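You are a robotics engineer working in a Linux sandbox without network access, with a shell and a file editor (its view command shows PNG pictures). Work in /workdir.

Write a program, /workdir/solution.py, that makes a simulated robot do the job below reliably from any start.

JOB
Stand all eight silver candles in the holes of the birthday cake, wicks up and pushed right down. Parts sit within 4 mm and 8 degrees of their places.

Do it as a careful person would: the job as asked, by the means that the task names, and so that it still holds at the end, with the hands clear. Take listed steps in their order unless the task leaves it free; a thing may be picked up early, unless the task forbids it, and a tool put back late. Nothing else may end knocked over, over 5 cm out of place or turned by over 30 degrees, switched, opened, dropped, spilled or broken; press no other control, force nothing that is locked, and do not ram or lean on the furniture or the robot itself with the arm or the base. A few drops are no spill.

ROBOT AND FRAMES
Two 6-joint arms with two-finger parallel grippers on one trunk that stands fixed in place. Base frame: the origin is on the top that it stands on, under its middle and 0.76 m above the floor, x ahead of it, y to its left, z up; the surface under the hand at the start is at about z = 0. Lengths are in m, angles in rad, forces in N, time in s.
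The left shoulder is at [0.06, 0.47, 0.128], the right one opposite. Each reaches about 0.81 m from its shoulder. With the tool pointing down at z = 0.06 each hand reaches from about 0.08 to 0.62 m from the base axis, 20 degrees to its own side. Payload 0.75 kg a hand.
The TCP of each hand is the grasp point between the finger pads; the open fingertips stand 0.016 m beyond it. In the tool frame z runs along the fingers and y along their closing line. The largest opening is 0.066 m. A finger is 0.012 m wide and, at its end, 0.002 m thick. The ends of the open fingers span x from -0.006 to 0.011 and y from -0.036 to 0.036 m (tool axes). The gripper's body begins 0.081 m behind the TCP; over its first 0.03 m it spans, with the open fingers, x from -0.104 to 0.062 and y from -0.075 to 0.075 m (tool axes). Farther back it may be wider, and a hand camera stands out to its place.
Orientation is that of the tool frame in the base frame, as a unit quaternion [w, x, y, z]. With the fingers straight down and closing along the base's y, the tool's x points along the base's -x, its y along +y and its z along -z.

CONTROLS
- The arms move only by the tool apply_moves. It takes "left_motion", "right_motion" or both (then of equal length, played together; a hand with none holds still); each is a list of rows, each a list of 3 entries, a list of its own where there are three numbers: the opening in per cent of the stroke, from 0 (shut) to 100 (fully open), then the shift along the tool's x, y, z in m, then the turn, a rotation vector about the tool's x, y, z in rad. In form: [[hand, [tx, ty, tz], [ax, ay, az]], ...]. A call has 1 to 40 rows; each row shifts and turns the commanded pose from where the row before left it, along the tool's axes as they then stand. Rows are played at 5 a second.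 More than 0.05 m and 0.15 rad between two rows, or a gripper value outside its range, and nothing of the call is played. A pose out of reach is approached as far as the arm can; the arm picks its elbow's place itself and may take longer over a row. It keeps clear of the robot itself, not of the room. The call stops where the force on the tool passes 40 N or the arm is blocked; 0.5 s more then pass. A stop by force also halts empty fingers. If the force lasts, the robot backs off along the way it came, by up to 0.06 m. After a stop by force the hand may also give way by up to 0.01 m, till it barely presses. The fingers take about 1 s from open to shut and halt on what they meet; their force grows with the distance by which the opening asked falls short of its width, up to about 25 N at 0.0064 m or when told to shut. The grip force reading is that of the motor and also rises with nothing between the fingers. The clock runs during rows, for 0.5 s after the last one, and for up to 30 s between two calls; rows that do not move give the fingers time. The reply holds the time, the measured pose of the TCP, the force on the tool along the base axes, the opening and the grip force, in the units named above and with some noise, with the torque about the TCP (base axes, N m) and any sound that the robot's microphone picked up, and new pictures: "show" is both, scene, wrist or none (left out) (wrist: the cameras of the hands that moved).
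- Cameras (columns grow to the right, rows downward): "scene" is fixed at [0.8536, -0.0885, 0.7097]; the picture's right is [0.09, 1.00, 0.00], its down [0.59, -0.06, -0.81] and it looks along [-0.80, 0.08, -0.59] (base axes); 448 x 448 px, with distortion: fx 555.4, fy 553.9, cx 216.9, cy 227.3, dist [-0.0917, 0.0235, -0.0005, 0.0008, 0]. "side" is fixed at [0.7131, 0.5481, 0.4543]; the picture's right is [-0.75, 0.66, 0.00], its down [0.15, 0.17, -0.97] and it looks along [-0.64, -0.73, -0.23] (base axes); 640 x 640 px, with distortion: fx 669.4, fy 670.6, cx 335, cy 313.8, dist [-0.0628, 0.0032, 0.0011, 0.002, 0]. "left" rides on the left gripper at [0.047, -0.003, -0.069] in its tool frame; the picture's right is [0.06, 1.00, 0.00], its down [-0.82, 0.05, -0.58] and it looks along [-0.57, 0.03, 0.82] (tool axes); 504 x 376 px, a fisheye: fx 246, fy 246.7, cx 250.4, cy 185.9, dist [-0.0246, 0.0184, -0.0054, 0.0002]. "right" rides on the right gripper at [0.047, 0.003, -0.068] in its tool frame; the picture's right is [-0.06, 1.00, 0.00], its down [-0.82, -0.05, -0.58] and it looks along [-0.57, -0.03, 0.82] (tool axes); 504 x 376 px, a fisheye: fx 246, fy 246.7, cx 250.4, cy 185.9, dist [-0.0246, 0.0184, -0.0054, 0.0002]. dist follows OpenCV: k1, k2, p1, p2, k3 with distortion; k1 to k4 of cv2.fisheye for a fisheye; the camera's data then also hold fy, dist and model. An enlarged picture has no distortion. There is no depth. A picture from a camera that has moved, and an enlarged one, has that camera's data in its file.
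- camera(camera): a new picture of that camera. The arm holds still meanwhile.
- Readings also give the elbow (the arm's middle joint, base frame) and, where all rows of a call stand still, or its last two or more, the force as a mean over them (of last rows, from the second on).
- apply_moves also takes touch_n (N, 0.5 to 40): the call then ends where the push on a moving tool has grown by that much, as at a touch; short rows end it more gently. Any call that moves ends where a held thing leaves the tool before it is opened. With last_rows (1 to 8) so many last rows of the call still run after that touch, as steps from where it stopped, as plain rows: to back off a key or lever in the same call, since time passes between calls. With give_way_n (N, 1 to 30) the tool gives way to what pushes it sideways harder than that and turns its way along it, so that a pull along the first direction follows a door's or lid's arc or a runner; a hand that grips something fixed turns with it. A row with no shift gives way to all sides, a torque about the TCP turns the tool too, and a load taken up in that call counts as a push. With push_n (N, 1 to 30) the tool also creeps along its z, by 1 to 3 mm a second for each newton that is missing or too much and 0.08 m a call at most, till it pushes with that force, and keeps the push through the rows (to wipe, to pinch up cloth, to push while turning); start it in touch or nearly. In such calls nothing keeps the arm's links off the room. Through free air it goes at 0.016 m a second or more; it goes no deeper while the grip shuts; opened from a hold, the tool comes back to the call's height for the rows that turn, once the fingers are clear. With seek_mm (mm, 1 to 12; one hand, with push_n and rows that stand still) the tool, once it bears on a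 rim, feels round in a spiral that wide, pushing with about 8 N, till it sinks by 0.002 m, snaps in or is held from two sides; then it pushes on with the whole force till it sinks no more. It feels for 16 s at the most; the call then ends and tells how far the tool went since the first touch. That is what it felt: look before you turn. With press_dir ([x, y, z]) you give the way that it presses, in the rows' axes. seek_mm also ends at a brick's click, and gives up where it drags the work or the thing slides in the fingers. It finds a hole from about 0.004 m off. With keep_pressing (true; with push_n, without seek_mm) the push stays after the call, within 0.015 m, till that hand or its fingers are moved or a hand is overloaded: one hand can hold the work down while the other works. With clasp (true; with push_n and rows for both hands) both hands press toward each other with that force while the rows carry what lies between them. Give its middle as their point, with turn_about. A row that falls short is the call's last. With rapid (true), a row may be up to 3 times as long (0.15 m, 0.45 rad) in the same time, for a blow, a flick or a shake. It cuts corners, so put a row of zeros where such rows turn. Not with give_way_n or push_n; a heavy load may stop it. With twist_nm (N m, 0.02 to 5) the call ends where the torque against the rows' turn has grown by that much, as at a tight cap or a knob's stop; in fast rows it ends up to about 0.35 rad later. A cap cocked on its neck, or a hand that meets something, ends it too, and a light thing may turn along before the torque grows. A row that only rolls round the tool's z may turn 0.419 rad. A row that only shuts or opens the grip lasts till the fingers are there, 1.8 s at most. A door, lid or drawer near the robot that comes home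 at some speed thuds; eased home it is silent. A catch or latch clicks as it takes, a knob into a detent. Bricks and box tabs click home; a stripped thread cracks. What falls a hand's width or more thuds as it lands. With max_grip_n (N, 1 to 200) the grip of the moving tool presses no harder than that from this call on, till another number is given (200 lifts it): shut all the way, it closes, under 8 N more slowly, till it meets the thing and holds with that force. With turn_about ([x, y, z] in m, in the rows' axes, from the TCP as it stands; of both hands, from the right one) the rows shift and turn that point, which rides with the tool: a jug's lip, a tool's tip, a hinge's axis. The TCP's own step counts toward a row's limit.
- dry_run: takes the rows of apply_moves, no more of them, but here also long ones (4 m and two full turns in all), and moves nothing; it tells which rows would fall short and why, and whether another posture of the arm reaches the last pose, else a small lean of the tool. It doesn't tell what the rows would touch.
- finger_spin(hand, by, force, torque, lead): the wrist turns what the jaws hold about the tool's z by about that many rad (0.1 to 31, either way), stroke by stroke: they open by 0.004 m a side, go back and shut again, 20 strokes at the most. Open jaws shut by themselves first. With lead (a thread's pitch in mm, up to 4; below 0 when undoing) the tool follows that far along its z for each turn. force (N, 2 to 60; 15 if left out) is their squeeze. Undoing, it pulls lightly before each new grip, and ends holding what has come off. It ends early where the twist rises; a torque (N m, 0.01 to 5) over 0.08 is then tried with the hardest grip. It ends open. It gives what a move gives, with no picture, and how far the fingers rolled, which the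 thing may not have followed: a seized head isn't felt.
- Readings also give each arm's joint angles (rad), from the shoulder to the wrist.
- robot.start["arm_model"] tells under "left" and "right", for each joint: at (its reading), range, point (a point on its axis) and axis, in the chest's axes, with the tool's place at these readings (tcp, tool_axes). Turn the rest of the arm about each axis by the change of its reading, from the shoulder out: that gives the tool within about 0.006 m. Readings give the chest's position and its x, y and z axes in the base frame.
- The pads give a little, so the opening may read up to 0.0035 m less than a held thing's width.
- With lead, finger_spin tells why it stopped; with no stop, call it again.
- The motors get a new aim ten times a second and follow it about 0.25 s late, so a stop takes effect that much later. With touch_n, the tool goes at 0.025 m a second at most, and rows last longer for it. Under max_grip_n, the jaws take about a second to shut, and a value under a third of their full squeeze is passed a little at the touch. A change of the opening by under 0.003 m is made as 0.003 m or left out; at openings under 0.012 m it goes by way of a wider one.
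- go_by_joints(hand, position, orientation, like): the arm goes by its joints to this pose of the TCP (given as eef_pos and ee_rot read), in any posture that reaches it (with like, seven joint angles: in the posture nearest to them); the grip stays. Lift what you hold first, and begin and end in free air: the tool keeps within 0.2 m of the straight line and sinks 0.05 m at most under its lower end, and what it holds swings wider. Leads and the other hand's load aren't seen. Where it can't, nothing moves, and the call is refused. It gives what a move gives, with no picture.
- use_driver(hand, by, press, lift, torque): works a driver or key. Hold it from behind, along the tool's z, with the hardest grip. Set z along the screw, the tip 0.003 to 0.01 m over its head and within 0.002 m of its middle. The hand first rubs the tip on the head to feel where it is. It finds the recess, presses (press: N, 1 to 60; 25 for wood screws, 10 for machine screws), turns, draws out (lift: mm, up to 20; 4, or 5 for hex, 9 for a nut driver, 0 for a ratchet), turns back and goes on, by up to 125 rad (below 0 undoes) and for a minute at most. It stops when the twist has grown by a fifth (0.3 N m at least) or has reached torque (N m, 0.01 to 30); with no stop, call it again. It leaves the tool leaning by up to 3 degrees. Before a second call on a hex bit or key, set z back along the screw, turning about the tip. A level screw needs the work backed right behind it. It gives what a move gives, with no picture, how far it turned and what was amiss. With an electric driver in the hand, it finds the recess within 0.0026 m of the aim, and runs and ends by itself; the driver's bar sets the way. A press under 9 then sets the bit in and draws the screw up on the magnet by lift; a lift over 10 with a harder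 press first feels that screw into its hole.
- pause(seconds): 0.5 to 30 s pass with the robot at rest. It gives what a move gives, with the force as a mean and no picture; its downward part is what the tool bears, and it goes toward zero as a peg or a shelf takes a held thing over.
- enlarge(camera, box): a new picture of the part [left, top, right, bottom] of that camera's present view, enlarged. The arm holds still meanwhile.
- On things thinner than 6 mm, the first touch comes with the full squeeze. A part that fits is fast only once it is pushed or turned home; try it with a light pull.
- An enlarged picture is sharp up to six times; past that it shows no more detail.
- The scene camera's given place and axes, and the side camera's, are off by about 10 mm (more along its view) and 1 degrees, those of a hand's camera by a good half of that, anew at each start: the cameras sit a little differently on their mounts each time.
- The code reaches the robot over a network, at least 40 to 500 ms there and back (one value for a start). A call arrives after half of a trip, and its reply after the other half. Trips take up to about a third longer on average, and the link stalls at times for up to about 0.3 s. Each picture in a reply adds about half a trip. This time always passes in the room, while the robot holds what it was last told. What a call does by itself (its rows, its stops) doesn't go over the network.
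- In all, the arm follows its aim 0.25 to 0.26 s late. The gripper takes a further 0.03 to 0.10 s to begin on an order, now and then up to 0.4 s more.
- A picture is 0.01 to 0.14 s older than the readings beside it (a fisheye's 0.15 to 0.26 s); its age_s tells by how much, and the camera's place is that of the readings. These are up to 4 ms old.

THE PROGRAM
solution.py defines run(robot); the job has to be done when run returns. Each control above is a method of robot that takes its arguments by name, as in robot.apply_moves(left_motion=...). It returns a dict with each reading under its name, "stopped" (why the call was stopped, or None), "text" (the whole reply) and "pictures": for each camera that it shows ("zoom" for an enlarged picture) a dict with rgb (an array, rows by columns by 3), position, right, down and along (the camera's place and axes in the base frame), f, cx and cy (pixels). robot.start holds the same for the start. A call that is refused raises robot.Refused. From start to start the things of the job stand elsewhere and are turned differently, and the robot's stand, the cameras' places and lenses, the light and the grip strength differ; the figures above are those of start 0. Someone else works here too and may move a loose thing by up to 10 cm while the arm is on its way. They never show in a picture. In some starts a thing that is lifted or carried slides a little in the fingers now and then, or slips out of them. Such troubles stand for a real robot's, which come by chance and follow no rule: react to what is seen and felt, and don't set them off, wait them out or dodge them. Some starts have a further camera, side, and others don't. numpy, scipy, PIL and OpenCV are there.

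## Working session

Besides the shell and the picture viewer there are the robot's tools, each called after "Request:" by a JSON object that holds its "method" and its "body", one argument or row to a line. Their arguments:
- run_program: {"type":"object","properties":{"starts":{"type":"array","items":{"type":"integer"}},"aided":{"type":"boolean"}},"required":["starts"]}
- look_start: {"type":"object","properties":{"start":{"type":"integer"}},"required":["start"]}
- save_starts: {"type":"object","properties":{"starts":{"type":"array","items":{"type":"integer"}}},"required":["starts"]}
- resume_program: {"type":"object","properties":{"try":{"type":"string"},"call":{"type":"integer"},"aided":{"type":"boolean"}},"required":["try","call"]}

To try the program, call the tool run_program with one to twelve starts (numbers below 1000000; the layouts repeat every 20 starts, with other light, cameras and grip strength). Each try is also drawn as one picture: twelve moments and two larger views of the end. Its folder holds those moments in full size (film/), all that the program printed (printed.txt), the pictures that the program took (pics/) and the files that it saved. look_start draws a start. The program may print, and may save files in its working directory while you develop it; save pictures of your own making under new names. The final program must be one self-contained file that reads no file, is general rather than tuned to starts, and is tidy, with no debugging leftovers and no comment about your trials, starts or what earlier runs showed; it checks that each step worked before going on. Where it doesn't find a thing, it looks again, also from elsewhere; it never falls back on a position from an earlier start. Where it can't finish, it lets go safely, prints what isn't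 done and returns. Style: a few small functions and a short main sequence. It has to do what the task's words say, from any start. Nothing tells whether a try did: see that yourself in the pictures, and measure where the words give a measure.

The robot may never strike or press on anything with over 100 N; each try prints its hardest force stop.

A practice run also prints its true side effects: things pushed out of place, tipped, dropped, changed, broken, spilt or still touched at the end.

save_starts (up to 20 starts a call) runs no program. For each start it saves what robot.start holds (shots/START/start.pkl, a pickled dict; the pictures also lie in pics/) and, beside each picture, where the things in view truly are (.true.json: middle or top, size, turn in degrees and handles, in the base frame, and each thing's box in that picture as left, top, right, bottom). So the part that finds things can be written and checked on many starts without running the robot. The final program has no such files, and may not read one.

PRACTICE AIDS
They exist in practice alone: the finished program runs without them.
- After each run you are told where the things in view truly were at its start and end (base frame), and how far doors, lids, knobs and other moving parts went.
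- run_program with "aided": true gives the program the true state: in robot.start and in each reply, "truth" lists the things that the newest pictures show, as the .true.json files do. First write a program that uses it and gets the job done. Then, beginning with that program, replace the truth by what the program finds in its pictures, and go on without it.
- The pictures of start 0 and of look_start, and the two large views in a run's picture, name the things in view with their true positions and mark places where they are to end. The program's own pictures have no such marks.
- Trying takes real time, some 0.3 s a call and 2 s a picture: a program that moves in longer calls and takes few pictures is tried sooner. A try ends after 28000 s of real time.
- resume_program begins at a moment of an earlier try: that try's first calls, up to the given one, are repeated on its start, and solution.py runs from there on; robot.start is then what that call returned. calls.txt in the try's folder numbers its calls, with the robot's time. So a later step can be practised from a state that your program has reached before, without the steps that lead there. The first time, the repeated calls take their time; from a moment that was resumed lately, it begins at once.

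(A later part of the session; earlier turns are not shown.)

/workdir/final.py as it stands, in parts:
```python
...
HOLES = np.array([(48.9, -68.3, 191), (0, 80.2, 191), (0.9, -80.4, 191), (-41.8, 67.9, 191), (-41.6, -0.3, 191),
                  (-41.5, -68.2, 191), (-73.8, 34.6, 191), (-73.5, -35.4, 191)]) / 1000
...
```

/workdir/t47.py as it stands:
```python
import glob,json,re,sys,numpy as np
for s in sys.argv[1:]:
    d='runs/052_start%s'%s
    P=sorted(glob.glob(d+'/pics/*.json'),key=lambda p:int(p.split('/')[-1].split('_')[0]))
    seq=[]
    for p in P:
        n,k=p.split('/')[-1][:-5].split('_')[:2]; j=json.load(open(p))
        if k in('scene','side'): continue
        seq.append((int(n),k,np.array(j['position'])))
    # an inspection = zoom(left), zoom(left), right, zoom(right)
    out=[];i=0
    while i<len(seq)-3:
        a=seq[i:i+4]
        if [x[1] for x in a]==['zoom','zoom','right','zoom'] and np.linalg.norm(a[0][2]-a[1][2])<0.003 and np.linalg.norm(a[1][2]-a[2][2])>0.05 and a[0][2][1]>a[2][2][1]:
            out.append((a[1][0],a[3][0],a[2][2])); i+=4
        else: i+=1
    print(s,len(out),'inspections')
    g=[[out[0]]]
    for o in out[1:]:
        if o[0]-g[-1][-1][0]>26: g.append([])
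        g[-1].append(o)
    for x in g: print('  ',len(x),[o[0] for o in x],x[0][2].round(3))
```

View /workdir/viz/miss_052.png

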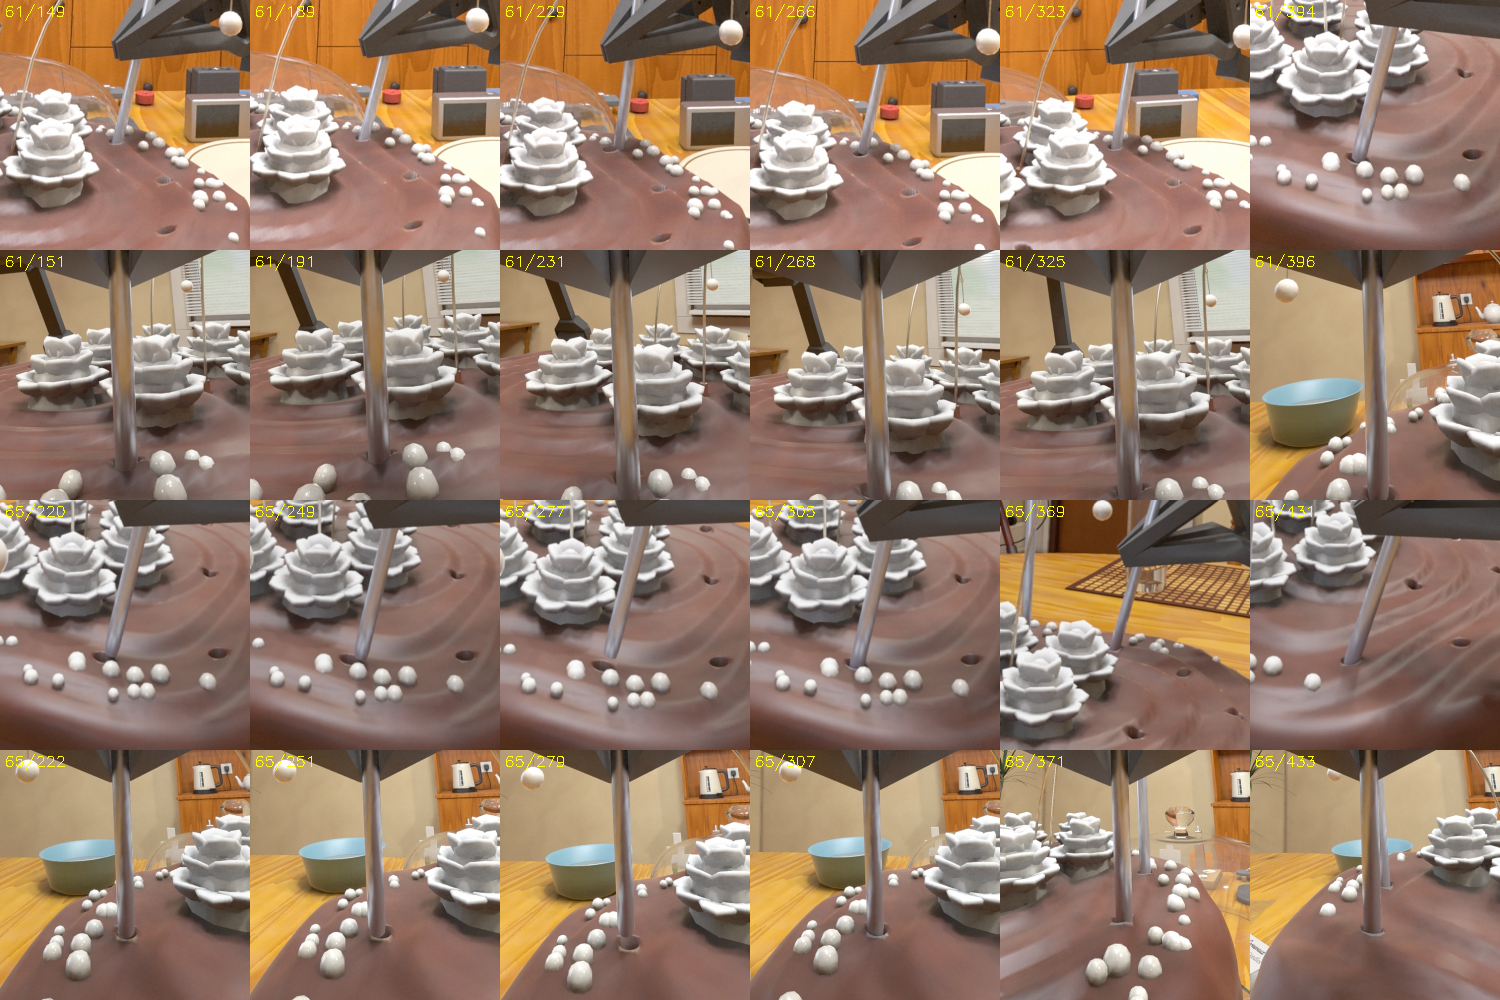

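Request:
{"method": "run_program", "body": {
  "starts": [71,72,73,74,75,76,77,78,79,80]
}}

```text
start 71: the program ran to its end; ended at 1110 s after 640 calls; force stops 0; side effects: none; picture: runs/053_start71/film.png
truly, at the start (base frame, m): silver birthday candle middle [0.22, 0.118, 0.072], turned -180.0 degrees; silver birthday candle middle [0.22, 0.076, 0.072], turned -180.0 degrees; silver birthday candle middle [0.22, 0.034, 0.072], turned -180.0 degrees; silver birthday candle middle [0.22, -0.008, 0.072], turned -180.0 degrees; silver birthday candle middle [0.221, -0.05, 0.072], turned -180.0 degrees; silver birthday candle middle [0.221, -0.092, 0.072], turned -180.0 degrees; silver birthday candle middle [0.221, -0.134, 0.072], turned -180.0 degrees; silver birthday candle middle [0.221, -0.176, 0.072], turned -180.0 degrees; pearl cake pick middle [0.496, -0.188, 0.242], turned -90.0 degrees; chocolate birthday cake middle [0.47, -0.12, 0.157], turned 0.0 degrees; pearl cake pick middle [0.496, -0.039, 0.237], turned 90.0 degrees; pearl cake pick middle [0.561, -0.116, 0.252], turned 0.0 degrees; greeting card middle [0.501, 0.47, 0.074], turned -85.0 degrees; glass cake stand middle [0.47, -0.12, 0.053], turned -180.0 degrees; black mobile phone middle [0.29, 0.39, 0.005], turned -80.0 degrees; phone side button middle [0.324, 0.358, 0.005], slid to -0.0 (shut 0.0, open 0.001)
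truly, at the end (base frame, m): silver birthday candle middle [0.398, -0.155, 0.229], turned 151.0 degrees; silver birthday candle middle [0.398, -0.085, 0.229], turned 154.0 degrees; silver birthday candle middle [0.43, -0.188, 0.229], turned 167.0 degrees; silver birthday candle middle [0.429, -0.12, 0.229], turned 167.0 degrees; silver birthday candle middle [0.43, -0.052, 0.229], turned -168.0 degrees; silver birthday candle middle [0.472, -0.2, 0.229], turned -170.0 degrees; silver birthday candle middle [0.472, -0.04, 0.229], turned -179.0 degrees; silver birthday candle middle [0.519, -0.187, 0.229], turned -172.0 degrees; pearl cake pick middle [0.507, -0.187, 0.241], turned -78.0 degrees; chocolate birthday cake middle [0.47, -0.12, 0.157], turned 0.0 degrees; pearl cake pick middle [0.56, -0.123, 0.252], turned -11.0 degrees; pearl cake pick middle [0.508, -0.04, 0.236], turned 79.0 degrees; greeting card middle [0.501, 0.47, 0.074], turned -85.0 degrees; lighter safety slide middle [0.285, -0.33, 0.011], slid to -0.0 (shut 0.0, open 0.008); glass cake stand middle [0.47, -0.12, 0.053], turned -180.0 degrees; black mobile phone middle [0.29, 0.39, 0.005], turned -80.0 degrees
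truly, parts that move: phone side button slides from 0 (shut) to 1 (open) mm: -0 at the start, -0 to -0 on the way, -0 at the end; lighter safety slide slides from 0 (shut) to 8 (open) mm: -0 at the start, -0 to -0 on the way, -0 at the end; lighter trigger slides from 0 (shut) to 7 (open) mm: -0 at the start, -0 to -0 on the way, -0 at the end; camera battery flap turns from 0 (shut) to 110 (open) degrees: 0 at the start, 0 to 0 on the way, 0 at the end; camera shutter button slides from 0 (shut) to 2 (open) mm: -0 at the start, -0 to -0 on the way, -0 at the end; camera power button slides from 0 (shut) to 2 (open) mm: -0 at the start, -0 to -0 on the way, -0 at the end; candle box lid turns from 0 (shut) to 170 (open) degrees: -0 at the start, -0 to -0 on the way, -0 at the end

start 72: the program ran to its end; ended at 1021 s after 571 calls; force stops 0; side effects: none; picture: runs/053_start72/film.png
truly, at the start (base frame, m): silver birthday candle middle [0.236, 0.195, 0.072], turned -180.0 degrees; silver birthday candle middle [0.236, 0.153, 0.072], turned -180.0 degrees; silver birthday candle middle [0.236, 0.111, 0.072], turned -180.0 degrees; silver birthday candle middle [0.236, 0.069, 0.072], turned -180.0 degrees; silver birthday candle middle [0.236, 0.027, 0.072], turned -180.0 degrees; silver birthday candle middle [0.237, -0.015, 0.072], turned -180.0 degrees; silver birthday candle middle [0.237, -0.057, 0.072], turned -180.0 degrees; silver birthday candle middle [0.237, -0.099, 0.072], turned -180.0 degrees; blue flip cap middle [0.172, -0.621, 0.197], turned to 170.0 degrees (shut 0.0, open 170.0); camera power button middle [0.242, -0.448, 0.06], slid to -0.0 (shut 0.0, open 0.002); camera shutter button middle [0.218, -0.441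, 0.06], slid to -0.0 (shut 0.0, open 0.002); blue shaker lid middle [0.124, -0.629, 0.179], turned 180.0 degrees; pearl cake pick middle [0.496, 0.011, 0.237], turned 90.0 degrees; black compact camera middle [0.25, -0.45, 0.03], turned -15.0 degrees; camera battery flap middle [0.2, -0.437, 0.029], turned to 0.0 degrees (shut 0.0, open 110.0); camera wrist strap middle [0.359, -0.472, 0.002]
truly, at the end (base frame, m): silver birthday candle middle [0.398, -0.105, 0.229], turned 152.0 degrees; silver birthday candle middle [0.398, -0.035, 0.229], turned 148.0 degrees; silver birthday candle middle [0.43, -0.138, 0.229], turned 151.0 degrees; silver birthday candle middle [0.429, -0.071, 0.229], turned 166.0 degrees; silver birthday candle middle [0.429, -0.002, 0.229], turned 175.0 degrees; silver birthday candle middle [0.471, -0.15, 0.229], turned 175.0 degrees; silver birthday candle middle [0.472, 0.009, 0.229], turned 173.0 degrees; silver birthday candle middle [0.52, -0.139, 0.229], turned -160.0 degrees; pearl cake pick middle [0.507, -0.137, 0.241], turned -79.0 degrees; chocolate birthday cake middle [0.47, -0.07, 0.157], turned 0.0 degrees; lighter safety slide middle [0.285, -0.28, 0.011], slid to -0.0 (shut 0.0, open 0.008); red candle lighter middle [0.305, -0.304, 0.011], turned 20.0 degrees; lighter trigger middle [0.29, -0.313, 0.011], slid to -0.0 (shut 0.0, open 0.007); pearl cake pick middle [0.561, -0.073, 0.252], turned -12.0 degrees; greeting card middle [0.501, 0.52, 0.074], turned -85.0 degrees; camera shutter button middle [0.218, -0.441, 0.06], slid to -0.0 (shut 0.0, open 0.002)
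truly, parts that move: blue flip cap turns from 0 (shut) to 170 (open) degrees: 170 at the start, 170 to 170 on the way, 170 at the end; camera power button slides from 0 (shut) to 2 (open) mm: -0 at the start, -0 to -0 on the way, -0 at the end; camera shutter button slides from 0 (shut) to 2 (open) mm: -0 at the start, -0 to -0 on the way, -0 at the end; camera battery flap turns from 0 (shut) to 110 (open) degrees: 0 at the start, 0 to 0 on the way, 0 at the end; lighter safety slide slides from 0 (shut) to 8 (open) mm: -0 at the start, -0 to -0 on the way, -0 at the end; lighter trigger slides from 0 (shut) to 7 (open) mm: -0 at the start, -0 to -0 on the way, -0 at the end; phone side button slides from 0 (shut) to 1 (open) mm: -0 at the start, -0 to -0 on the way, -0 at the end; candle box lid turns from 0 (shut) to 170 (open) degrees: -0 at the start, -0 to -0 on the way, -0 at the end

start 73: the program ran to its end; ended at 1013 s after 581 calls; force stops 0; side effects: none; picture: runs/053_start73/film.png
truly, at the start (base frame, m): silver birthday candle middle [0.222, 0.095, 0.072], turned 179.0 degrees; silver birthday candle middle [0.221, 0.053, 0.072], turned 179.0 degrees; silver birthday candle middle [0.22, 0.011, 0.072], turned 179.0 degrees; silver birthday candle middle [0.219, -0.031, 0.072], turned 179.0 degrees; silver birthday candle middle [0.218, -0.073, 0.072], turned 179.0 degrees; silver birthday candle middle [0.217, -0.115, 0.072], turned 179.0 degrees; silver birthday candle middle [0.216, -0.157, 0.072], turned 179.0 degrees; silver birthday candle middle [0.215, -0.199, 0.072], turned 179.0 degrees; pearl cake pick middle [0.496, -0.188, 0.242], turned -90.0 degrees; chocolate birthday cake middle [0.47, -0.12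, 0.157], turned 0.0 degrees; pearl cake pick middle [0.496, -0.04, 0.237], turned 90.0 degrees; pearl cake pick middle [0.561, -0.116, 0.252], turned 0.0 degrees; greeting card middle [0.501, 0.47, 0.074], turned -85.0 degrees; glass cake stand middle [0.47, -0.12, 0.053], turned 180.0 degrees; black mobile phone middle [0.29, 0.39, 0.005], turned -80.0 degrees; phone side button middle [0.324, 0.358, 0.005], slid to -0.0 (shut 0.0, open 0.001)
truly, at the end (base frame, m): silver birthday candle middle [0.398, -0.156, 0.229], turned 148.0 degrees; silver birthday candle middle [0.397, -0.086, 0.229], turned 154.0 degrees; silver birthday candle middle [0.43, -0.189, 0.229], turned 166.0 degrees; silver birthday candle middle [0.429, -0.121, 0.229], turned 170.0 degrees; silver birthday candle middle [0.43, -0.053, 0.229], turned 178.0 degrees; silver birthday candle middle [0.471, -0.2, 0.229], turned 175.0 degrees; silver birthday candle middle [0.471, -0.041, 0.229], turned -177.0 degrees; silver birthday candle middle [0.519, -0.189, 0.229], turned -154.0 degrees; pearl cake pick middle [0.507, -0.187, 0.241], turned -79.0 degrees; chocolate birthday cake middle [0.47, -0.12, 0.157], turned 0.0 degrees; pearl cake pick middle [0.56, -0.123, 0.252], turned -12.0 degrees; pearl cake pick middle [0.508, -0.041, 0.236], turned 78.0 degrees; greeting card middle [0.501, 0.47, 0.074], turned -85.0 degrees; lighter safety slide middle [0.285, -0.33, 0.011], slid to -0.0 (shut 0.0, open 0.008); glass cake stand middle [0.47, -0.12, 0.053], turned 180.0 degrees; red candle lighter middle [0.305, -0.354, 0.011], turned 20.0 degrees
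truly, parts that move: phone side button slides from 0 (shut) to 1 (open) mm: -0 at the start, -0 to -0 on the way, -0 at the end; lighter safety slide slides from 0 (shut) to 8 (open) mm: -0 at the start, -0 to -0 on the way, -0 at the end; lighter trigger slides from 0 (shut) to 7 (open) mm: -0 at the start, -0 to -0 on the way, -0 at the end; camera shutter button slides from 0 (shut) to 2 (open) mm: -0 at the start, -0 to -0 on the way, -0 at the end; camera power button slides from 0 (shut) to 2 (open) mm: -0 at the start, -0 to -0 on the way, -0 at the end; camera battery flap turns from 0 (shut) to 110 (open) degrees: 0 at the start, 0 to 0 on the way, 0 at the end; candle box lid turns from 0 (shut) to 170 (open) degrees: -0 at the start, -0 to -0 on the way, -0 at the end

start 74: the program ran to its end; ended at 1032 s after 573 calls; force stops 0; side effects: none; picture: runs/053_start74/film.png
truly, at the start (base frame, m): silver birthday candle middle [0.253, 0.096, 0.072], turned 160.0 degrees; silver birthday candle middle [0.238, 0.056, 0.072], turned 160.0 degrees; silver birthday candle middle [0.224, 0.017, 0.072], turned 160.0 degrees; silver birthday candle middle [0.209, -0.023, 0.072], turned 160.0 degrees; silver birthday candle middle [0.194, -0.062, 0.072], turned 160.0 degrees; silver birthday candle middle [0.18, -0.101, 0.072], turned 160.0 degrees; silver birthday candle middle [0.165, -0.141, 0.072], turned 160.0 degrees; silver birthday candle middle [0.151, -0.18, 0.072], turned 160.0 degrees; pearl cake pick middle [0.496, -0.138, 0.242], turned -90.0 degrees; chocolate birthday cake middle [0.47, -0.07, 0.157], turned 0.0 degrees; pearl cake pick middle [0.496, 0.01, 0.237], turned 90.0 degrees; pearl cake pick middle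 [0.561, -0.066, 0.252], turned 0.0 degrees; greeting card middle [0.501, 0.52, 0.074], turned -85.0 degrees; black mobile phone middle [0.29, 0.44, 0.005], turned -80.0 degrees; phone side button middle [0.324, 0.408, 0.005], slid to -0.0 (shut 0.0, open 0.001); wooden candle block middle [0.202, -0.042, 0.016], turned -110.0 degrees
truly, at the end (base frame, m): silver birthday candle middle [0.395, -0.108, 0.229], turned 125.0 degrees; silver birthday candle middle [0.397, -0.037, 0.229], turned 151.0 degrees; silver birthday candle middle [0.43, -0.139, 0.229], turned 142.0 degrees; silver birthday candle middle [0.429, -0.071, 0.229], turned 149.0 degrees; silver birthday candle middle [0.429, -0.004, 0.229], turned 165.0 degrees; silver birthday candle middle [0.471, -0.151, 0.229], turned 156.0 degrees; silver birthday candle middle [0.47, 0.009, 0.229], turned -179.0 degrees; silver birthday candle middle [0.52, -0.138, 0.229], turned 126.0 degrees; pearl cake pick middle [0.507, -0.137, 0.241], turned -78.0 degrees; chocolate birthday cake middle [0.469, -0.071, 0.157], turned 1.0 degrees; pearl cake pick middle [0.482, 0.009, 0.236], turned 102.0 degrees; lighter safety slide middle [0.285, -0.28, 0.011], slid to -0.0 (shut 0.0, open 0.008); greeting card middle [0.501, 0.52, 0.074], turned -85.0 degrees; red candle lighter middle [0.305, -0.304, 0.011], turned 20.0 degrees; lighter trigger middle [0.289, -0.314, 0.011], slid to -0.0 (shut 0.0, open 0.007); pearl cake pick middle [0.56, -0.059, 0.252], turned 12.0 degrees
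truly, parts that move: phone side button slides from 0 (shut) to 1 (open) mm: -0 at the start, -0 to -0 on the way, -0 at the end; lighter safety slide slides from 0 (shut) to 8 (open) mm: -0 at the start, -0 to -0 on the way, -0 at the end; lighter trigger slides from 0 (shut) to 7 (open) mm: -0 at the start, -0 to -0 on the way, -0 at the end; camera shutter button slides from 0 (shut) to 2 (open) mm: -0 at the start, -0 to -0 on the way, -0 at the end; candle box lid turns from 0 (shut) to 170 (open) degrees: -0 at the start, -0 to -0 on the way, -0 at the end; camera power button slides from 0 (shut) to 2 (open) mm: -0 at the start, -0 to -0 on the way, -0 at the end; camera battery flap turns from 0 (shut) to 110 (open) degrees: 0 at the start, 0 to 0 on the way, 0 at the end

start 75: the program ran to its end; ended at 1167 s after 564 calls; force stops 0; side effects: none; picture: runs/053_start75/film.png
truly, at the start (base frame, m): silver birthday candle middle [0.229, 0.114, 0.072], turned -179.0 degrees; silver birthday candle middle [0.23, 0.072, 0.072], turned -179.0 degrees; silver birthday candle middle [0.231, 0.03, 0.072], turned -179.0 degrees; silver birthday candle middle [0.232, -0.012, 0.072], turned -179.0 degrees; silver birthday candle middle [0.233, -0.054, 0.072], turned -179.0 degrees; silver birthday candle middle [0.234, -0.096, 0.072], turned -179.0 degrees; silver birthday candle middle [0.235, -0.138, 0.072], turned -179.0 degrees; silver birthday candle middle [0.236, -0.18, 0.072], turned -179.0 degrees; pearl cake pick middle [0.496, -0.188, 0.242], turned -90.0 degrees; chocolate birthday cake middle [0.47, -0.12, 0.157], turned 0.0 degrees; pearl cake pick middle [0.496, -0.04, 0.237], turned 90.0 degrees; pearl cake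 pick middle [0.561, -0.116, 0.252], turned 0.0 degrees; greeting card middle [0.501, 0.47, 0.074], turned -85.0 degrees; glass cake stand middle [0.47, -0.12, 0.053], turned 180.0 degrees; black mobile phone middle [0.29, 0.39, 0.005], turned -80.0 degrees; phone side button middle [0.324, 0.358, 0.005], slid to -0.0 (shut 0.0, open 0.001)
truly, at the end (base frame, m): silver birthday candle middle [0.398, -0.155, 0.229], turned 143.0 degrees; silver birthday candle middle [0.397, -0.085, 0.229], turned 162.0 degrees; silver birthday candle middle [0.43, -0.188, 0.229], turned 161.0 degrees; silver birthday candle middle [0.43, -0.121, 0.229], turned 178.0 degrees; silver birthday candle middle [0.43, -0.052, 0.229], turned -179.0 degrees; silver birthday candle middle [0.472, -0.2, 0.229], turned 161.0 degrees; silver birthday candle middle [0.472, -0.041, 0.229], turned -175.0 degrees; silver birthday candle middle [0.52, -0.189, 0.229], turned -164.0 degrees; pearl cake pick middle [0.507, -0.187, 0.241], turned -79.0 degrees; chocolate birthday cake middle [0.47, -0.12, 0.157], turned 0.0 degrees; pearl cake pick middle [0.56, -0.123, 0.252], turned -11.0 degrees; pearl cake pick middle [0.508, -0.041, 0.236], turned 79.0 degrees; greeting card middle [0.501, 0.47, 0.074], turned -85.0 degrees; lighter safety slide middle [0.285, -0.33, 0.011], slid to -0.0 (shut 0.0, open 0.008); glass cake stand middle [0.47, -0.12, 0.053], turned 180.0 degrees; red candle lighter middle [0.305, -0.354, 0.011], turned 20.0 degrees
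truly, parts that move: phone side button slides from 0 (shut) to 1 (open) mm: -0 at the start, -0 to -0 on the way, -0 at the end; lighter safety slide slides from 0 (shut) to 8 (open) mm: -0 at the start, -0 to -0 on the way, -0 at the end; lighter trigger slides from 0 (shut) to 7 (open) mm: -0 at the start, -0 to -0 on the way, -0 at the end; camera shutter button slides from 0 (shut) to 2 (open) mm: -0 at the start, -0 to -0 on the way, -0 at the end; camera power button slides from 0 (shut) to 2 (open) mm: -0 at the start, -0 to -0 on the way, -0 at the end; camera battery flap turns from 0 (shut) to 110 (open) degrees: 0 at the start, 0 to 0 on the way, 0 at the end; candle box lid turns from 0 (shut) to 170 (open) degrees: -0 at the start, -0 to -0 on the way, -0 at the end

start 76: the program ran to its end; ended at 1188 s after 583 calls; force stops 0; side effects: none; picture: runs/053_start76/film.png
truly, at the start (base frame, m): silver birthday candle middle [0.204, 0.186, 0.072], turned 179.0 degrees; silver birthday candle middle [0.203, 0.144, 0.072], turned 179.0 degrees; silver birthday candle middle [0.202, 0.102, 0.072], turned 179.0 degrees; silver birthday candle middle [0.202, 0.06, 0.072], turned 179.0 degrees; silver birthday candle middle [0.201, 0.018, 0.072], turned 179.0 degrees; silver birthday candle middle [0.2, -0.024, 0.072], turned 179.0 degrees; silver birthday candle middle [0.2, -0.066, 0.072], turned 179.0 degrees; silver birthday candle middle [0.199, -0.108, 0.072], turned 179.0 degrees; blue flip cap middle [0.172, -0.621, 0.197], turned to 170.0 degrees (shut 0.0, open 170.0); pearl cake pick middle [0.496, 0.011, 0.237], turned 90.0 degrees; camera power button middle [0.242, -0.448, 0.06], slid to -0.0 (shut 0.0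, open 0.002); camera shutter button middle [0.218, -0.441, 0.06], slid to -0.0 (shut 0.0, open 0.002); blue shaker lid middle [0.124, -0.629, 0.179], turned 180.0 degrees; black compact camera middle [0.25, -0.45, 0.03], turned -15.0 degrees; camera battery flap middle [0.2, -0.437, 0.029], turned to 0.0 degrees (shut 0.0, open 110.0); camera wrist strap middle [0.359, -0.472, 0.002]
truly, at the end (base frame, m): silver birthday candle middle [0.396, -0.109, 0.229], turned 147.0 degrees; silver birthday candle middle [0.396, -0.039, 0.229], turned 128.0 degrees; silver birthday candle middle [0.43, -0.139, 0.229], turned 148.0 degrees; silver birthday candle middle [0.429, -0.072, 0.229], turned 151.0 degrees; silver birthday candle middle [0.428, -0.004, 0.229], turned 163.0 degrees; silver birthday candle middle [0.472, -0.151, 0.229], turned 160.0 degrees; silver birthday candle middle [0.471, 0.009, 0.229], turned -179.0 degrees; silver birthday candle middle [0.52, -0.138, 0.229], turned 152.0 degrees; pearl cake pick middle [0.485, -0.138, 0.241], turned -101.0 degrees; chocolate birthday cake middle [0.469, -0.071, 0.157], turned 0.0 degrees; lighter safety slide middle [0.285, -0.28, 0.011], slid to -0.0 (shut 0.0, open 0.008); red candle lighter middle [0.305, -0.304, 0.011], turned 20.0 degrees; lighter trigger middle [0.29, -0.313, 0.011], slid to -0.0 (shut 0.0, open 0.007); greeting card middle [0.501, 0.52, 0.074], turned -85.0 degrees; pearl cake pick middle [0.56, -0.059, 0.252], turned 12.0 degrees; camera shutter button middle [0.218, -0.441, 0.06], slid to -0.0 (shut 0.0, open 0.002)
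truly, parts that move: blue flip cap turns from 0 (shut) to 170 (open) degrees: 170 at the start, 170 to 170 on the way, 170 at the end; camera power button slides from 0 (shut) to 2 (open) mm: -0 at the start, -0 to -0 on the way, -0 at the end; camera shutter button slides from 0 (shut) to 2 (open) mm: -0 at the start, -0 to -0 on the way, -0 at the end; camera battery flap turns from 0 (shut) to 110 (open) degrees: 0 at the start, 0 to 0 on the way, 0 at the end; lighter safety slide slides from 0 (shut) to 8 (open) mm: -0 at the start, -0 to -0 on the way, -0 at the end; lighter trigger slides from 0 (shut) to 7 (open) mm: -0 at the start, -0 to -0 on the way, -0 at the end; phone side button slides from 0 (shut) to 1 (open) mm: -0 at the start, -0 to -0 on the way, -0 at the end; candle box lid turns from 0 (shut) to 170 (open) degrees: -0 at the start, -0 to -0 on the way, -0 at the end

start 77: the program ran to its end; ended at 1062 s after 582 calls; force stops 0; side effects: none; picture: runs/053_start77/film.png
truly, at the start (base frame, m): silver birthday candle middle [0.215, 0.179, 0.072], turned 178.0 degrees; silver birthday candle middle [0.213, 0.137, 0.072], turned 178.0 degrees; silver birthday candle middle [0.211, 0.095, 0.072], turned 178.0 degrees; silver birthday candle middle [0.21, 0.053, 0.072], turned 178.0 degrees; silver birthday candle middle [0.208, 0.011, 0.072], turned 178.0 degrees; silver birthday candle middle [0.207, -0.031, 0.072], turned 178.0 degrees; silver birthday candle middle [0.205, -0.073, 0.072], turned 178.0 degrees; silver birthday candle middle [0.203, -0.115, 0.072], turned 178.0 degrees; blue flip cap middle [0.172, -0.621, 0.197], turned to 170.0 degrees (shut 0.0, open 170.0); camera power button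 middle [0.242, -0.448, 0.06], slid to -0.0 (shut 0.0, open 0.002); blue shaker lid middle [0.124, -0.629, 0.179], turned 180.0 degrees; camera shutter button middle [0.218, -0.441, 0.06], slid to -0.0 (shut 0.0, open 0.002); pearl cake pick middle [0.496, 0.011, 0.237], turned 90.0 degrees; black compact camera middle [0.25, -0.45, 0.03], turned -15.0 degrees; camera battery flap middle [0.2, -0.437, 0.029], turned to 0.0 degrees (shut 0.0, open 110.0); camera wrist strap middle [0.359, -0.472, 0.002]
truly, at the end (base frame, m): silver birthday candle middle [0.397, -0.105, 0.229], turned 146.0 degrees; silver birthday candle middle [0.398, -0.035, 0.229], turned 142.0 degrees; silver birthday candle middle [0.429, -0.138, 0.229], turned 148.0 degrees; silver birthday candle middle [0.429, -0.071, 0.229], turned 153.0 degrees; silver birthday candle middle [0.43, -0.003, 0.229], turned 165.0 degrees; silver birthday candle middle [0.472, -0.15, 0.229], turned 174.0 degrees; silver birthday candle middle [0.472, 0.009, 0.229], turned -177.0 degrees; silver birthday candle middle [0.519, -0.139, 0.229], turned -173.0 degrees; pearl cake pick middle [0.507, -0.137, 0.241], turned -79.0 degrees; chocolate birthday cake middle [0.47, -0.07, 0.157], turned 0.0 degrees; lighter safety slide middle [0.285, -0.28, 0.011], slid to -0.0 (shut 0.0, open 0.008); red candle lighter middle [0.305, -0.304, 0.011], turned 20.0 degrees; lighter trigger middle [0.29, -0.313, 0.011], slid to -0.0 (shut 0.0, open 0.007); pearl cake pick middle [0.56, -0.06, 0.252], turned 11.0 degrees; greeting card middle [0.501, 0.52, 0.074], turned -85.0 degrees; pearl cake pick middle [0.508, 0.009, 0.236], turned 79.0 degrees
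truly, parts that move: blue flip cap turns from 0 (shut) to 170 (open) degrees: 170 at the start, 170 to 170 on the way, 170 at the end; camera power button slides from 0 (shut) to 2 (open) mm: -0 at the start, -0 to -0 on the way, -0 at the end; camera shutter button slides from 0 (shut) to 2 (open) mm: -0 at the start, -0 to -0 on the way, -0 at the end; camera battery flap turns from 0 (shut) to 110 (open) degrees: 0 at the start, 0 to 0 on the way, 0 at the end; lighter safety slide slides from 0 (shut) to 8 (open) mm: -0 at the start, -0 to -0 on the way, -0 at the end; lighter trigger slides from 0 (shut) to 7 (open) mm: -0 at the start, -0 to -0 on the way, -0 at the end; phone side button slides from 0 (shut) to 1 (open) mm: -0 at the start, -0 to -0 on the way, -0 at the end; candle box lid turns from 0 (shut) to 170 (open) degrees: -0 at the start, -0 to -0 on the way, -0 at the end

start 78: the program ran to its end; ended at 1060 s after 574 calls; force stops 0; side effects: none; picture: runs/053_start78/film.png
truly, at the start (base frame, m): silver birthday candle middle [0.126, 0.107, 0.072], turned -158.0 degrees; silver birthday candle middle [0.142, 0.068, 0.072], turned -158.0 degrees; silver birthday candle middle [0.157, 0.029, 0.072], turned -158.0 degrees; silver birthday candle middle [0.173, -0.01, 0.072], turned -158.0 degrees; silver birthday candle middle [0.188, -0.049, 0.072], turned -158.0 degrees; silver birthday candle middle [0.204, -0.088, 0.072], turned -158.0 degrees; silver birthday candle middle [0.219, -0.127, 0.072], turned -158.0 degrees; silver birthday candle middle [0.235, -0.166, 0.072], turned -158.0 degrees; pearl cake pick middle [0.496, -0.138, 0.242], turned -90.0 degrees; chocolate birthday cake middle [0.47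, -0.07, 0.157], turned 0.0 degrees; pearl cake pick middle [0.496, 0.01, 0.237], turned 90.0 degrees; greeting card middle [0.501, 0.52, 0.074], turned -85.0 degrees; black mobile phone middle [0.29, 0.44, 0.005], turned -80.0 degrees; pearl cake pick middle [0.561, -0.066, 0.252], turned 0.0 degrees; glass cake stand middle [0.47, -0.07, 0.053], turned 180.0 degrees; wooden candle block middle [0.18, -0.029, 0.016], turned -68.0 degrees
truly, at the end (base frame, m): silver birthday candle middle [0.398, -0.106, 0.229], turned 81.0 degrees; silver birthday candle middle [0.398, -0.036, 0.229], turned 94.0 degrees; silver birthday candle middle [0.429, -0.138, 0.229], turned 155.0 degrees; silver birthday candle middle [0.429, -0.071, 0.229], turned -177.0 degrees; silver birthday candle middle [0.43, -0.002, 0.229], turned -135.0 degrees; silver birthday candle middle [0.472, -0.15, 0.229], turned -167.0 degrees; silver birthday candle middle [0.471, 0.009, 0.229], turned -175.0 degrees; silver birthday candle middle [0.52, -0.138, 0.229], turned -160.0 degrees; pearl cake pick middle [0.507, -0.137, 0.241], turned -78.0 degrees; chocolate birthday cake middle [0.47, -0.07, 0.157], turned 0.0 degrees; lighter safety slide middle [0.285, -0.28, 0.011], slid to -0.0 (shut 0.0, open 0.008); red candle lighter middle [0.305, -0.304, 0.011], turned 20.0 degrees; lighter trigger middle [0.289, -0.314, 0.011], slid to -0.0 (shut 0.0, open 0.007); pearl cake pick middle [0.561, -0.062, 0.252], turned 6.0 degrees; greeting card middle [0.501, 0.52, 0.074], turned -85.0 degrees; pearl cake pick middle [0.508, 0.009, 0.236], turned 79.0 degrees
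truly, parts that move: lighter safety slide slides from 0 (shut) to 8 (open) mm: -0 at the start, -0 to -0 on the way, -0 at the end; lighter trigger slides from 0 (shut) to 7 (open) mm: -0 at the start, -0 to -0 on the way, -0 at the end; phone side button slides from 0 (shut) to 1 (open) mm: -0 at the start, -0 to -0 on the way, -0 at the end; camera shutter button slides from 0 (shut) to 2 (open) mm: -0 at the start, -0 to -0 on the way, -0 at the end; camera power button slides from 0 (shut) to 2 (open) mm: -0 at the start, -0 to -0 on the way, -0 at the end; camera battery flap turns from 0 (shut) to 110 (open) degrees: 0 at the start, 0 to 0 on the way, 0 at the end; blue flip cap turns from 0 (shut) to 170 (open) degrees: 170 at the start, 170 to 170 on the way, 170 at the end; candle box lid turns from 0 (shut) to 170 (open) degrees: -0 at the start, -0 to -0 on the way, -0 at the end

start 79: the program ran to its end; ended at 1010 s after 580 calls; force stops 0; side effects: none; picture: runs/053_start79/film.png
truly, at the start (base frame, m): silver birthday candle middle [0.251, 0.138, 0.072], turned 160.0 degrees; silver birthday candle middle [0.236, 0.099, 0.072], turned 160.0 degrees; silver birthday candle middle [0.221, 0.059, 0.072], turned 160.0 degrees; silver birthday candle middle [0.207, 0.02, 0.072], turned 160.0 degrees; silver birthday candle middle [0.192, -0.019, 0.072], turned 160.0 degrees; silver birthday candle middle [0.178, -0.059, 0.072], turned 160.0 degrees; silver birthday candle middle [0.163, -0.098, 0.072], turned 160.0 degrees; silver birthday candle middle [0.148, -0.137, 0.072], turned 160.0 degrees; blue flip cap middle [0.172, -0.621, 0.197], turned to 170.0 degrees (shut 0.0, open 170.0); camera power button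 middle [0.242, -0.448, 0.06], slid to -0.0 (shut 0.0, open 0.002); blue shaker lid middle [0.124, -0.629, 0.179], turned 180.0 degrees; camera shutter button middle [0.218, -0.441, 0.06], slid to -0.0 (shut 0.0, open 0.002); camera lens middle [0.262, -0.459, 0.029], slid to 0.0 (shut 0.0, open 0.018); black compact camera middle [0.25, -0.45, 0.03], turned -15.0 degrees; greeting card middle [0.501, 0.52, 0.074], turned -85.0 degrees; black mobile phone middle [0.29, 0.44, 0.005], turned -80.0 degrees
truly, at the end (base frame, m): silver birthday candle middle [0.398, -0.106, 0.229], turned 148.0 degrees; silver birthday candle middle [0.398, -0.036, 0.229], turned 134.0 degrees; silver birthday candle middle [0.43, -0.139, 0.229], turned 135.0 degrees; silver birthday candle middle [0.43, -0.07, 0.229], turned -159.0 degrees; silver birthday candle middle [0.43, -0.003, 0.229], turned 156.0 degrees; silver birthday candle middle [0.472, -0.15, 0.229], turned 155.0 degrees; silver birthday candle middle [0.472, 0.009, 0.229], turned 172.0 degrees; silver birthday candle middle [0.52, -0.138, 0.229], turned 130.0 degrees; pearl cake pick middle [0.507, -0.137, 0.241], turned -79.0 degrees; chocolate birthday cake middle [0.47, -0.071, 0.157], turned 0.0 degrees; lighter safety slide middle [0.285, -0.28, 0.011], slid to -0.0 (shut 0.0, open 0.008); pearl cake pick middle [0.56, -0.073, 0.252], turned -11.0 degrees; red candle lighter middle [0.305, -0.304, 0.011], turned 20.0 degrees; lighter trigger middle [0.29, -0.313, 0.011], slid to -0.0 (shut 0.0, open 0.007); greeting card middle [0.501, 0.52, 0.074], turned -85.0 degrees; pearl cake pick middle [0.508, 0.009, 0.236], turned 79.0 degrees
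truly, parts that move: blue flip cap turns from 0 (shut) to 170 (open) degrees: 170 at the start, 170 to 170 on the way, 170 at the end; camera power button slides from 0 (shut) to 2 (open) mm: -0 at the start, -0 to -0 on the way, -0 at the end; camera shutter button slides from 0 (shut) to 2 (open) mm: -0 at the start, -0 to -0 on the way, -0 at the end; camera lens slides from 0 (shut) to 18 (open) mm: 0 at the start, 0 to 0 on the way, 0 at the end; lighter safety slide slides from 0 (shut) to 8 (open) mm: -0 at the start, -0 to -0 on the way, -0 at the end; lighter trigger slides from 0 (shut) to 7 (open) mm: -0 at the start, -0 to -0 on the way, -0 at the end; phone side button slides from 0 (shut) to 1 (open) mm: -0 at the start, -0 to -0 on the way, -0 at the end; camera battery flap turns from 0 (shut) to 110 (open) degrees: 0 at the start, 0 to 0 on the way, 0 at the end

start 80: the program ran to its end; ended at 1217 s after 760 calls; force stops 0; side effects: none; picture: runs/053_start80/film.png
truly, at the start (base frame, m): silver birthday candle middle [0.203, 0.124, 0.072], turned 179.0 degrees; silver birthday candle middle [0.202, 0.082, 0.072], turned 179.0 degrees; silver birthday candle middle [0.202, 0.04, 0.072], turned 179.0 degrees; silver birthday candle middle [0.201, -0.002, 0.072], turned 179.0 degrees; silver birthday candle middle [0.2, -0.044, 0.072], turned 179.0 degrees; silver birthday candle middle [0.199, -0.086, 0.072], turned 179.0 degrees; silver birthday candle middle [0.199, -0.128, 0.072], turned 179.0 degrees; silver birthday candle middle [0.198, -0.17, 0.072], turned 179.0 degrees; pearl cake pick middle [0.496, -0.138, 0.242], turned -90.0 degrees; chocolate birthday cake middle [0.47, -0.07, 0.157], turned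 0.0 degrees; pearl cake pick middle [0.496, 0.01, 0.237], turned 90.0 degrees; greeting card middle [0.501, 0.52, 0.074], turned -85.0 degrees; pearl cake pick middle [0.561, -0.066, 0.252], turned 0.0 degrees; black mobile phone middle [0.29, 0.44, 0.005], turned -80.0 degrees; phone side button middle [0.324, 0.408, 0.005], slid to -0.0 (shut 0.0, open 0.001); wooden candle block middle [0.201, -0.023, 0.016], turned -91.0 degrees
truly, at the end (base frame, m): silver birthday candle middle [0.398, -0.105, 0.229], turned 135.0 degrees; silver birthday candle middle [0.398, -0.036, 0.229], turned 141.0 degrees; silver birthday candle middle [0.43, -0.139, 0.229], turned 151.0 degrees; silver birthday candle middle [0.43, -0.07, 0.229], turned 165.0 degrees; silver birthday candle middle [0.43, -0.003, 0.229], turned 168.0 degrees; silver birthday candle middle [0.471, -0.151, 0.229], turned 173.0 degrees; silver birthday candle middle [0.473, 0.009, 0.229], turned -159.0 degrees; silver birthday candle middle [0.519, -0.139, 0.229], turned 165.0 degrees; pearl cake pick middle [0.507, -0.138, 0.241], turned -79.0 degrees; chocolate birthday cake middle [0.47, -0.071, 0.157], turned -1.0 degrees; lighter safety slide middle [0.285, -0.28, 0.011], slid to -0.0 (shut 0.0, open 0.008); red candle lighter middle [0.305, -0.304, 0.011], turned 20.0 degrees; lighter trigger middle [0.289, -0.314, 0.011], slid to -0.0 (shut 0.0, open 0.007); greeting card middle [0.501, 0.52, 0.074], turned -85.0 degrees; pearl cake pick middle [0.561, -0.063, 0.252], turned 8.0 degrees; phone side button middle [0.324, 0.408, 0.005], slid to -0.0 (shut 0.0, open 0.001)
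truly, parts that move: phone side button slides from 0 (shut) to 1 (open) mm: -0 at the start, -0 to -0 on the way, -0 at the end; lighter safety slide slides from 0 (shut) to 8 (open) mm: -0 at the start, -0 to -0 on the way, -0 at the end; lighter trigger slides from 0 (shut) to 7 (open) mm: -0 at the start, -0 to -0 on the way, -0 at the end; camera shutter button slides from 0 (shut) to 2 (open) mm: -0 at the start, -0 to -0 on the way, -0 at the end; camera power button slides from 0 (shut) to 2 (open) mm: -0 at the start, -0 to -0 on the way, -0 at the end; camera battery flap turns from 0 (shut) to 110 (open) degrees: 0 at the start, 0 to 0 on the way, 0 at the end; blue flip cap turns from 0 (shut) to 170 (open) degrees: 170 at the start, 170 to 170 on the way, 170 at the end; candle box lid turns from 0 (shut) to 170 (open) degrees: -0 at the start, -0 to -0 on the way, -0 at the end
Trouble: a candle would not go into its hole
```

```bash
cd /workdir
cat > t49.py <<'EOF'
import numpy as np, glob
from final import HOLES
# true end positions as reported (mm): cake x, y, yaw, then the eight candles
E={61:(470,-71,0,399,-106,398,-36,430,-139,431,-71,431,-3,473,-151,472,9,521,-139),
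62:(470,-71,0,398,-105,397,-36,429,-139,429,-71,430,-3,472,-151,472,9,520,-139),
63:(470,-70,0,398,-106,398,-35,430,-138,430,-70,430,-3,472,-151,472,10,520,-138),
64:(469,-170,0,397,-206,397,-135,430,-239,429,-171,429,-103,471,-251,470,-91,519,-239),
65:(469,-71,0,396,-107,398,-36,429,-139,429,-70,429,-3,471,-151,471,10,519,-139),
66:(470,-70,0,395,-104,398,-35,430,-138,430,-71,429,-3,472,-151,471,9,520,-138),
67:(470,-70,0,398,-105,398,-35,430,-139,430,-70,430,-2,472,-151,472,9,519,-138),
68:(470,-71,0,398,-106,398,-36,429,-139,430,-71,430,-3,472,-151,471,9,520,-138),
69:(469,-121,0,397,-156,397,-86,430,-189,430,-121,429,-53,471,-201,471,-42,520,-189),
70:(470,-70,0,398,-105,397,-36,430,-138,429,-70,429,-3,471,-150,471,9,519,-139),
71:(470,-120,0,398,-155,398,-85,430,-188,429,-120,430,-52,472,-200,472,-40,519,-187),
72:(470,-70,0,398,-105,398,-35,430,-138,429,-71,429,-2,471,-150,472,9,520,-139),
73:(470,-120,0,398,-156,397,-86,430,-189,429,-121,430,-53,471,-200,471,-41,519,-189),
74:(469,-71,1,395,-108,397,-37,430,-139,429,-71,429,-4,471,-151,470,9,520,-138),
75:(470,-120,0,398,-155,397,-85,430,-188,430,-121,430,-52,472,-200,472,-41,520,-189),
76:(469,-71,0,396,-109,396,-39,430,-139,429,-72,428,-4,472,-151,471,9,520,-138),
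77:(470,-70,0,397,-105,398,-35,429,-138,429,-71,430,-3,472,-150,472,9,519,-139),
78:(470,-70,0,398,-106,398,-36,429,-138,429,-71,430,-2,472,-150,471,9,520,-138),
79:(470,-71,0,398,-106,398,-36,430,-139,430,-70,430,-3,472,-150,472,9,520,-138),
80:(470,-71,-1,398,-105,398,-36,430,-139,430,-70,430,-3,471,-151,473,9,519,-139)}
H=(HOLES[:,0]+1j*HOLES[:,1])*1000
for s,e in E.items():
    c=(np.array(e[3::2])+1j*np.array(e[4::2])-(e[0]+1j*e[1]))*np.exp(-1j*np.radians(e[2])); d=np.abs(c[:,None]-H)
    d0=glob.glob('runs/05[23]_start%d'%s)[0]; n=sum(l.split()[3]=='enlarge' for l in open(d0+'/calls.txt'))
    print(s,'holes',len(set(d.argmin(1))),'worst %.1f mm'%d.min(1).max(),'enlarges',n)
EOF
python t49.py; python t47.py 71 80
python - <<'EOF'
import cv2,glob,numpy as np
o=[]
for s in (76,80):
    p=sorted(glob.glob('/workdir/runs/053_start%d/film/11_*'%s))[0]; im=cv2.imread(p); o.append(cv2.resize(im[200:400,120:340],None,fx=3.3,fy=3.3,interpolation=cv2.INTER_CUBIC))
cv2.imwrite('/workdir/viz/end_76_80.png',np.hstack(o))
EOF
cmp solution.py runs/053_start80/solution.py && echo "solution.py is the tried file"
```

```text
61 holes 8 worst 2.8 mm enlarges 182
62 holes 8 worst 2.1 mm enlarges 140
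63 holes 8 worst 2.0 mm enlarges 140
64 holes 8 worst 2.6 mm enlarges 140
65 holes 8 worst 2.8 mm enlarges 167
66 holes 8 worst 2.1 mm enlarges 145
67 holes 8 worst 2.3 mm enlarges 140
68 holes 8 worst 1.8 mm enlarges 149
69 holes 8 worst 2.6 mm enlarges 151
70 holes 8 worst 1.6 mm enlarges 140
71 holes 8 worst 2.0 mm enlarges 161
72 holes 8 worst 2.3 mm enlarges 140
73 holes 8 worst 2.0 mm enlarges 142
74 holes 8 worst 3.0 mm enlarges 140
75 holes 8 worst 2.3 mm enlarges 141
76 holes 8 worst 2.7 mm enlarges 140
77 holes 8 worst 2.3 mm enlarges 140
78 holes 8 worst 1.9 mm enlarges 140
79 holes 8 worst 2.1 mm enlarges 140
80 holes 8 worst 2.7 mm enlarges 199
71 0 inspections
solution.py is the tried file
Traceback (most recent call last):
  File "/workdir/t47.py", line 18, in <module>
    g=[[out[0]]]
        ~~~^^^
IndexError: list index out of range
```

View /workdir/viz/end_76_80.png

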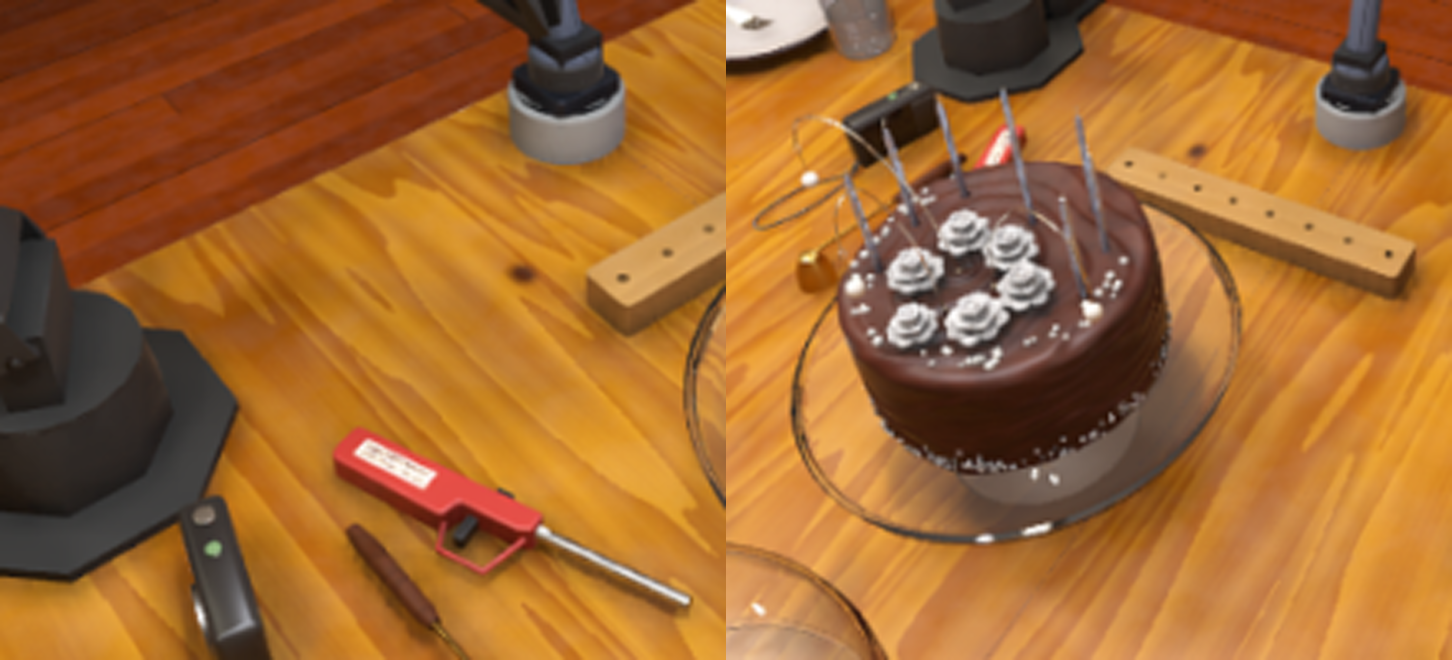

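```bash
cd /workdir && sed -i "s#d='runs/052_start%s'%s#d=glob.glob('runs/05[23]_start%s'%s)[0]#" t47.py && python t47.py 71 73 75 80 | cut -c1-110
python - <<'EOF'
import cv2,glob
im=cv2.imread(sorted(glob.glob('/workdir/runs/053_start76/film/11_*'))[0]); cv2.imwrite('/workdir/viz/end_76.png',cv2.resize(im[140:400,260:560],None,fx=3,fy=3,interpolation=cv2.INTER_CUBIC))
EOF
```

```text
71 38 inspections
   4 [130, 139, 152, 160] [ 0.554 -0.282  0.239]
   7 [200, 210, 220, 237, 246, 258, 267] [ 0.381 -0.069  0.249]
   7 [303, 312, 323, 331, 340, 351, 360] [ 0.379 -0.192  0.241]
   4 [397, 406, 417, 428] [ 0.343 -0.092  0.247]
   4 [465, 474, 484, 493] [ 0.335 -0.148  0.245]
   4 [526, 535, 546, 555] [ 0.333 -0.213  0.246]
   4 [590, 599, 609, 619] [ 0.301 -0.112  0.246]
   4 [651, 660, 671, 680] [ 0.3   -0.181  0.247]
73 32 inspections
   4 [131, 140, 151, 161] [ 0.557 -0.266  0.231]
   4 [200, 210, 220, 228] [ 0.374 -0.061  0.248]
   4 [264, 275, 286, 297] [ 0.374 -0.224  0.252]
   4 [334, 343, 355, 363] [ 0.334 -0.085  0.254]
   4 [397, 406, 416, 425] [ 0.331 -0.14   0.25 ]
   4 [459, 468, 479, 488] [ 0.332 -0.208  0.252]
   4 [525, 534, 544, 552] [ 0.297 -0.104  0.252]
   4 [589, 598, 609, 617] [ 0.298 -0.173  0.254]
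75 32 inspections
   4 [131, 140, 151, 159] [ 0.558 -0.277  0.242]
   4 [199, 209, 220, 229] [ 0.383 -0.066  0.249]
   4 [263, 272, 283, 292] [ 0.38  -0.214  0.251]
   4 [328, 338, 348, 357] [ 0.347 -0.092  0.248]
   4 [390, 400, 410, 418] [ 0.342 -0.144  0.247]
   4 [451, 460, 470, 481] [ 0.339 -0.213  0.25 ]
   4 [516, 526, 536, 544] [ 0.309 -0.112  0.251]
   4 [576, 586, 596, 605] [ 0.308 -0.18   0.251]
80 50 inspections
   4 [129, 138, 149, 158] [ 0.55  -0.224  0.23 ]
   10 [201, 210, 221, 229, 238, 249, 257, 266, 277, 285] [ 0.382 -0.011  0.24 ]
   4 [323, 332, 343, 353] [ 0.38  -0.181  0.249]
   12 [386, 396, 408, 416, 425, 436, 444, 453, 464, 473, 482, 492] [ 0.352 -0.052  0.243]
   4 [525, 534, 545, 553] [ 0.341 -0.033  0.242]
   4 [585, 594, 605, 613] [ 0.335 -0.092  0.251]
   4 [647, 656, 667, 678] [ 0.332 -0.158  0.247]
   4 [715, 724, 734, 743] [ 0.302 -0.056  0.247]
   4 [775, 784, 794, 803] [ 0.298 -0.124  0.253]
```

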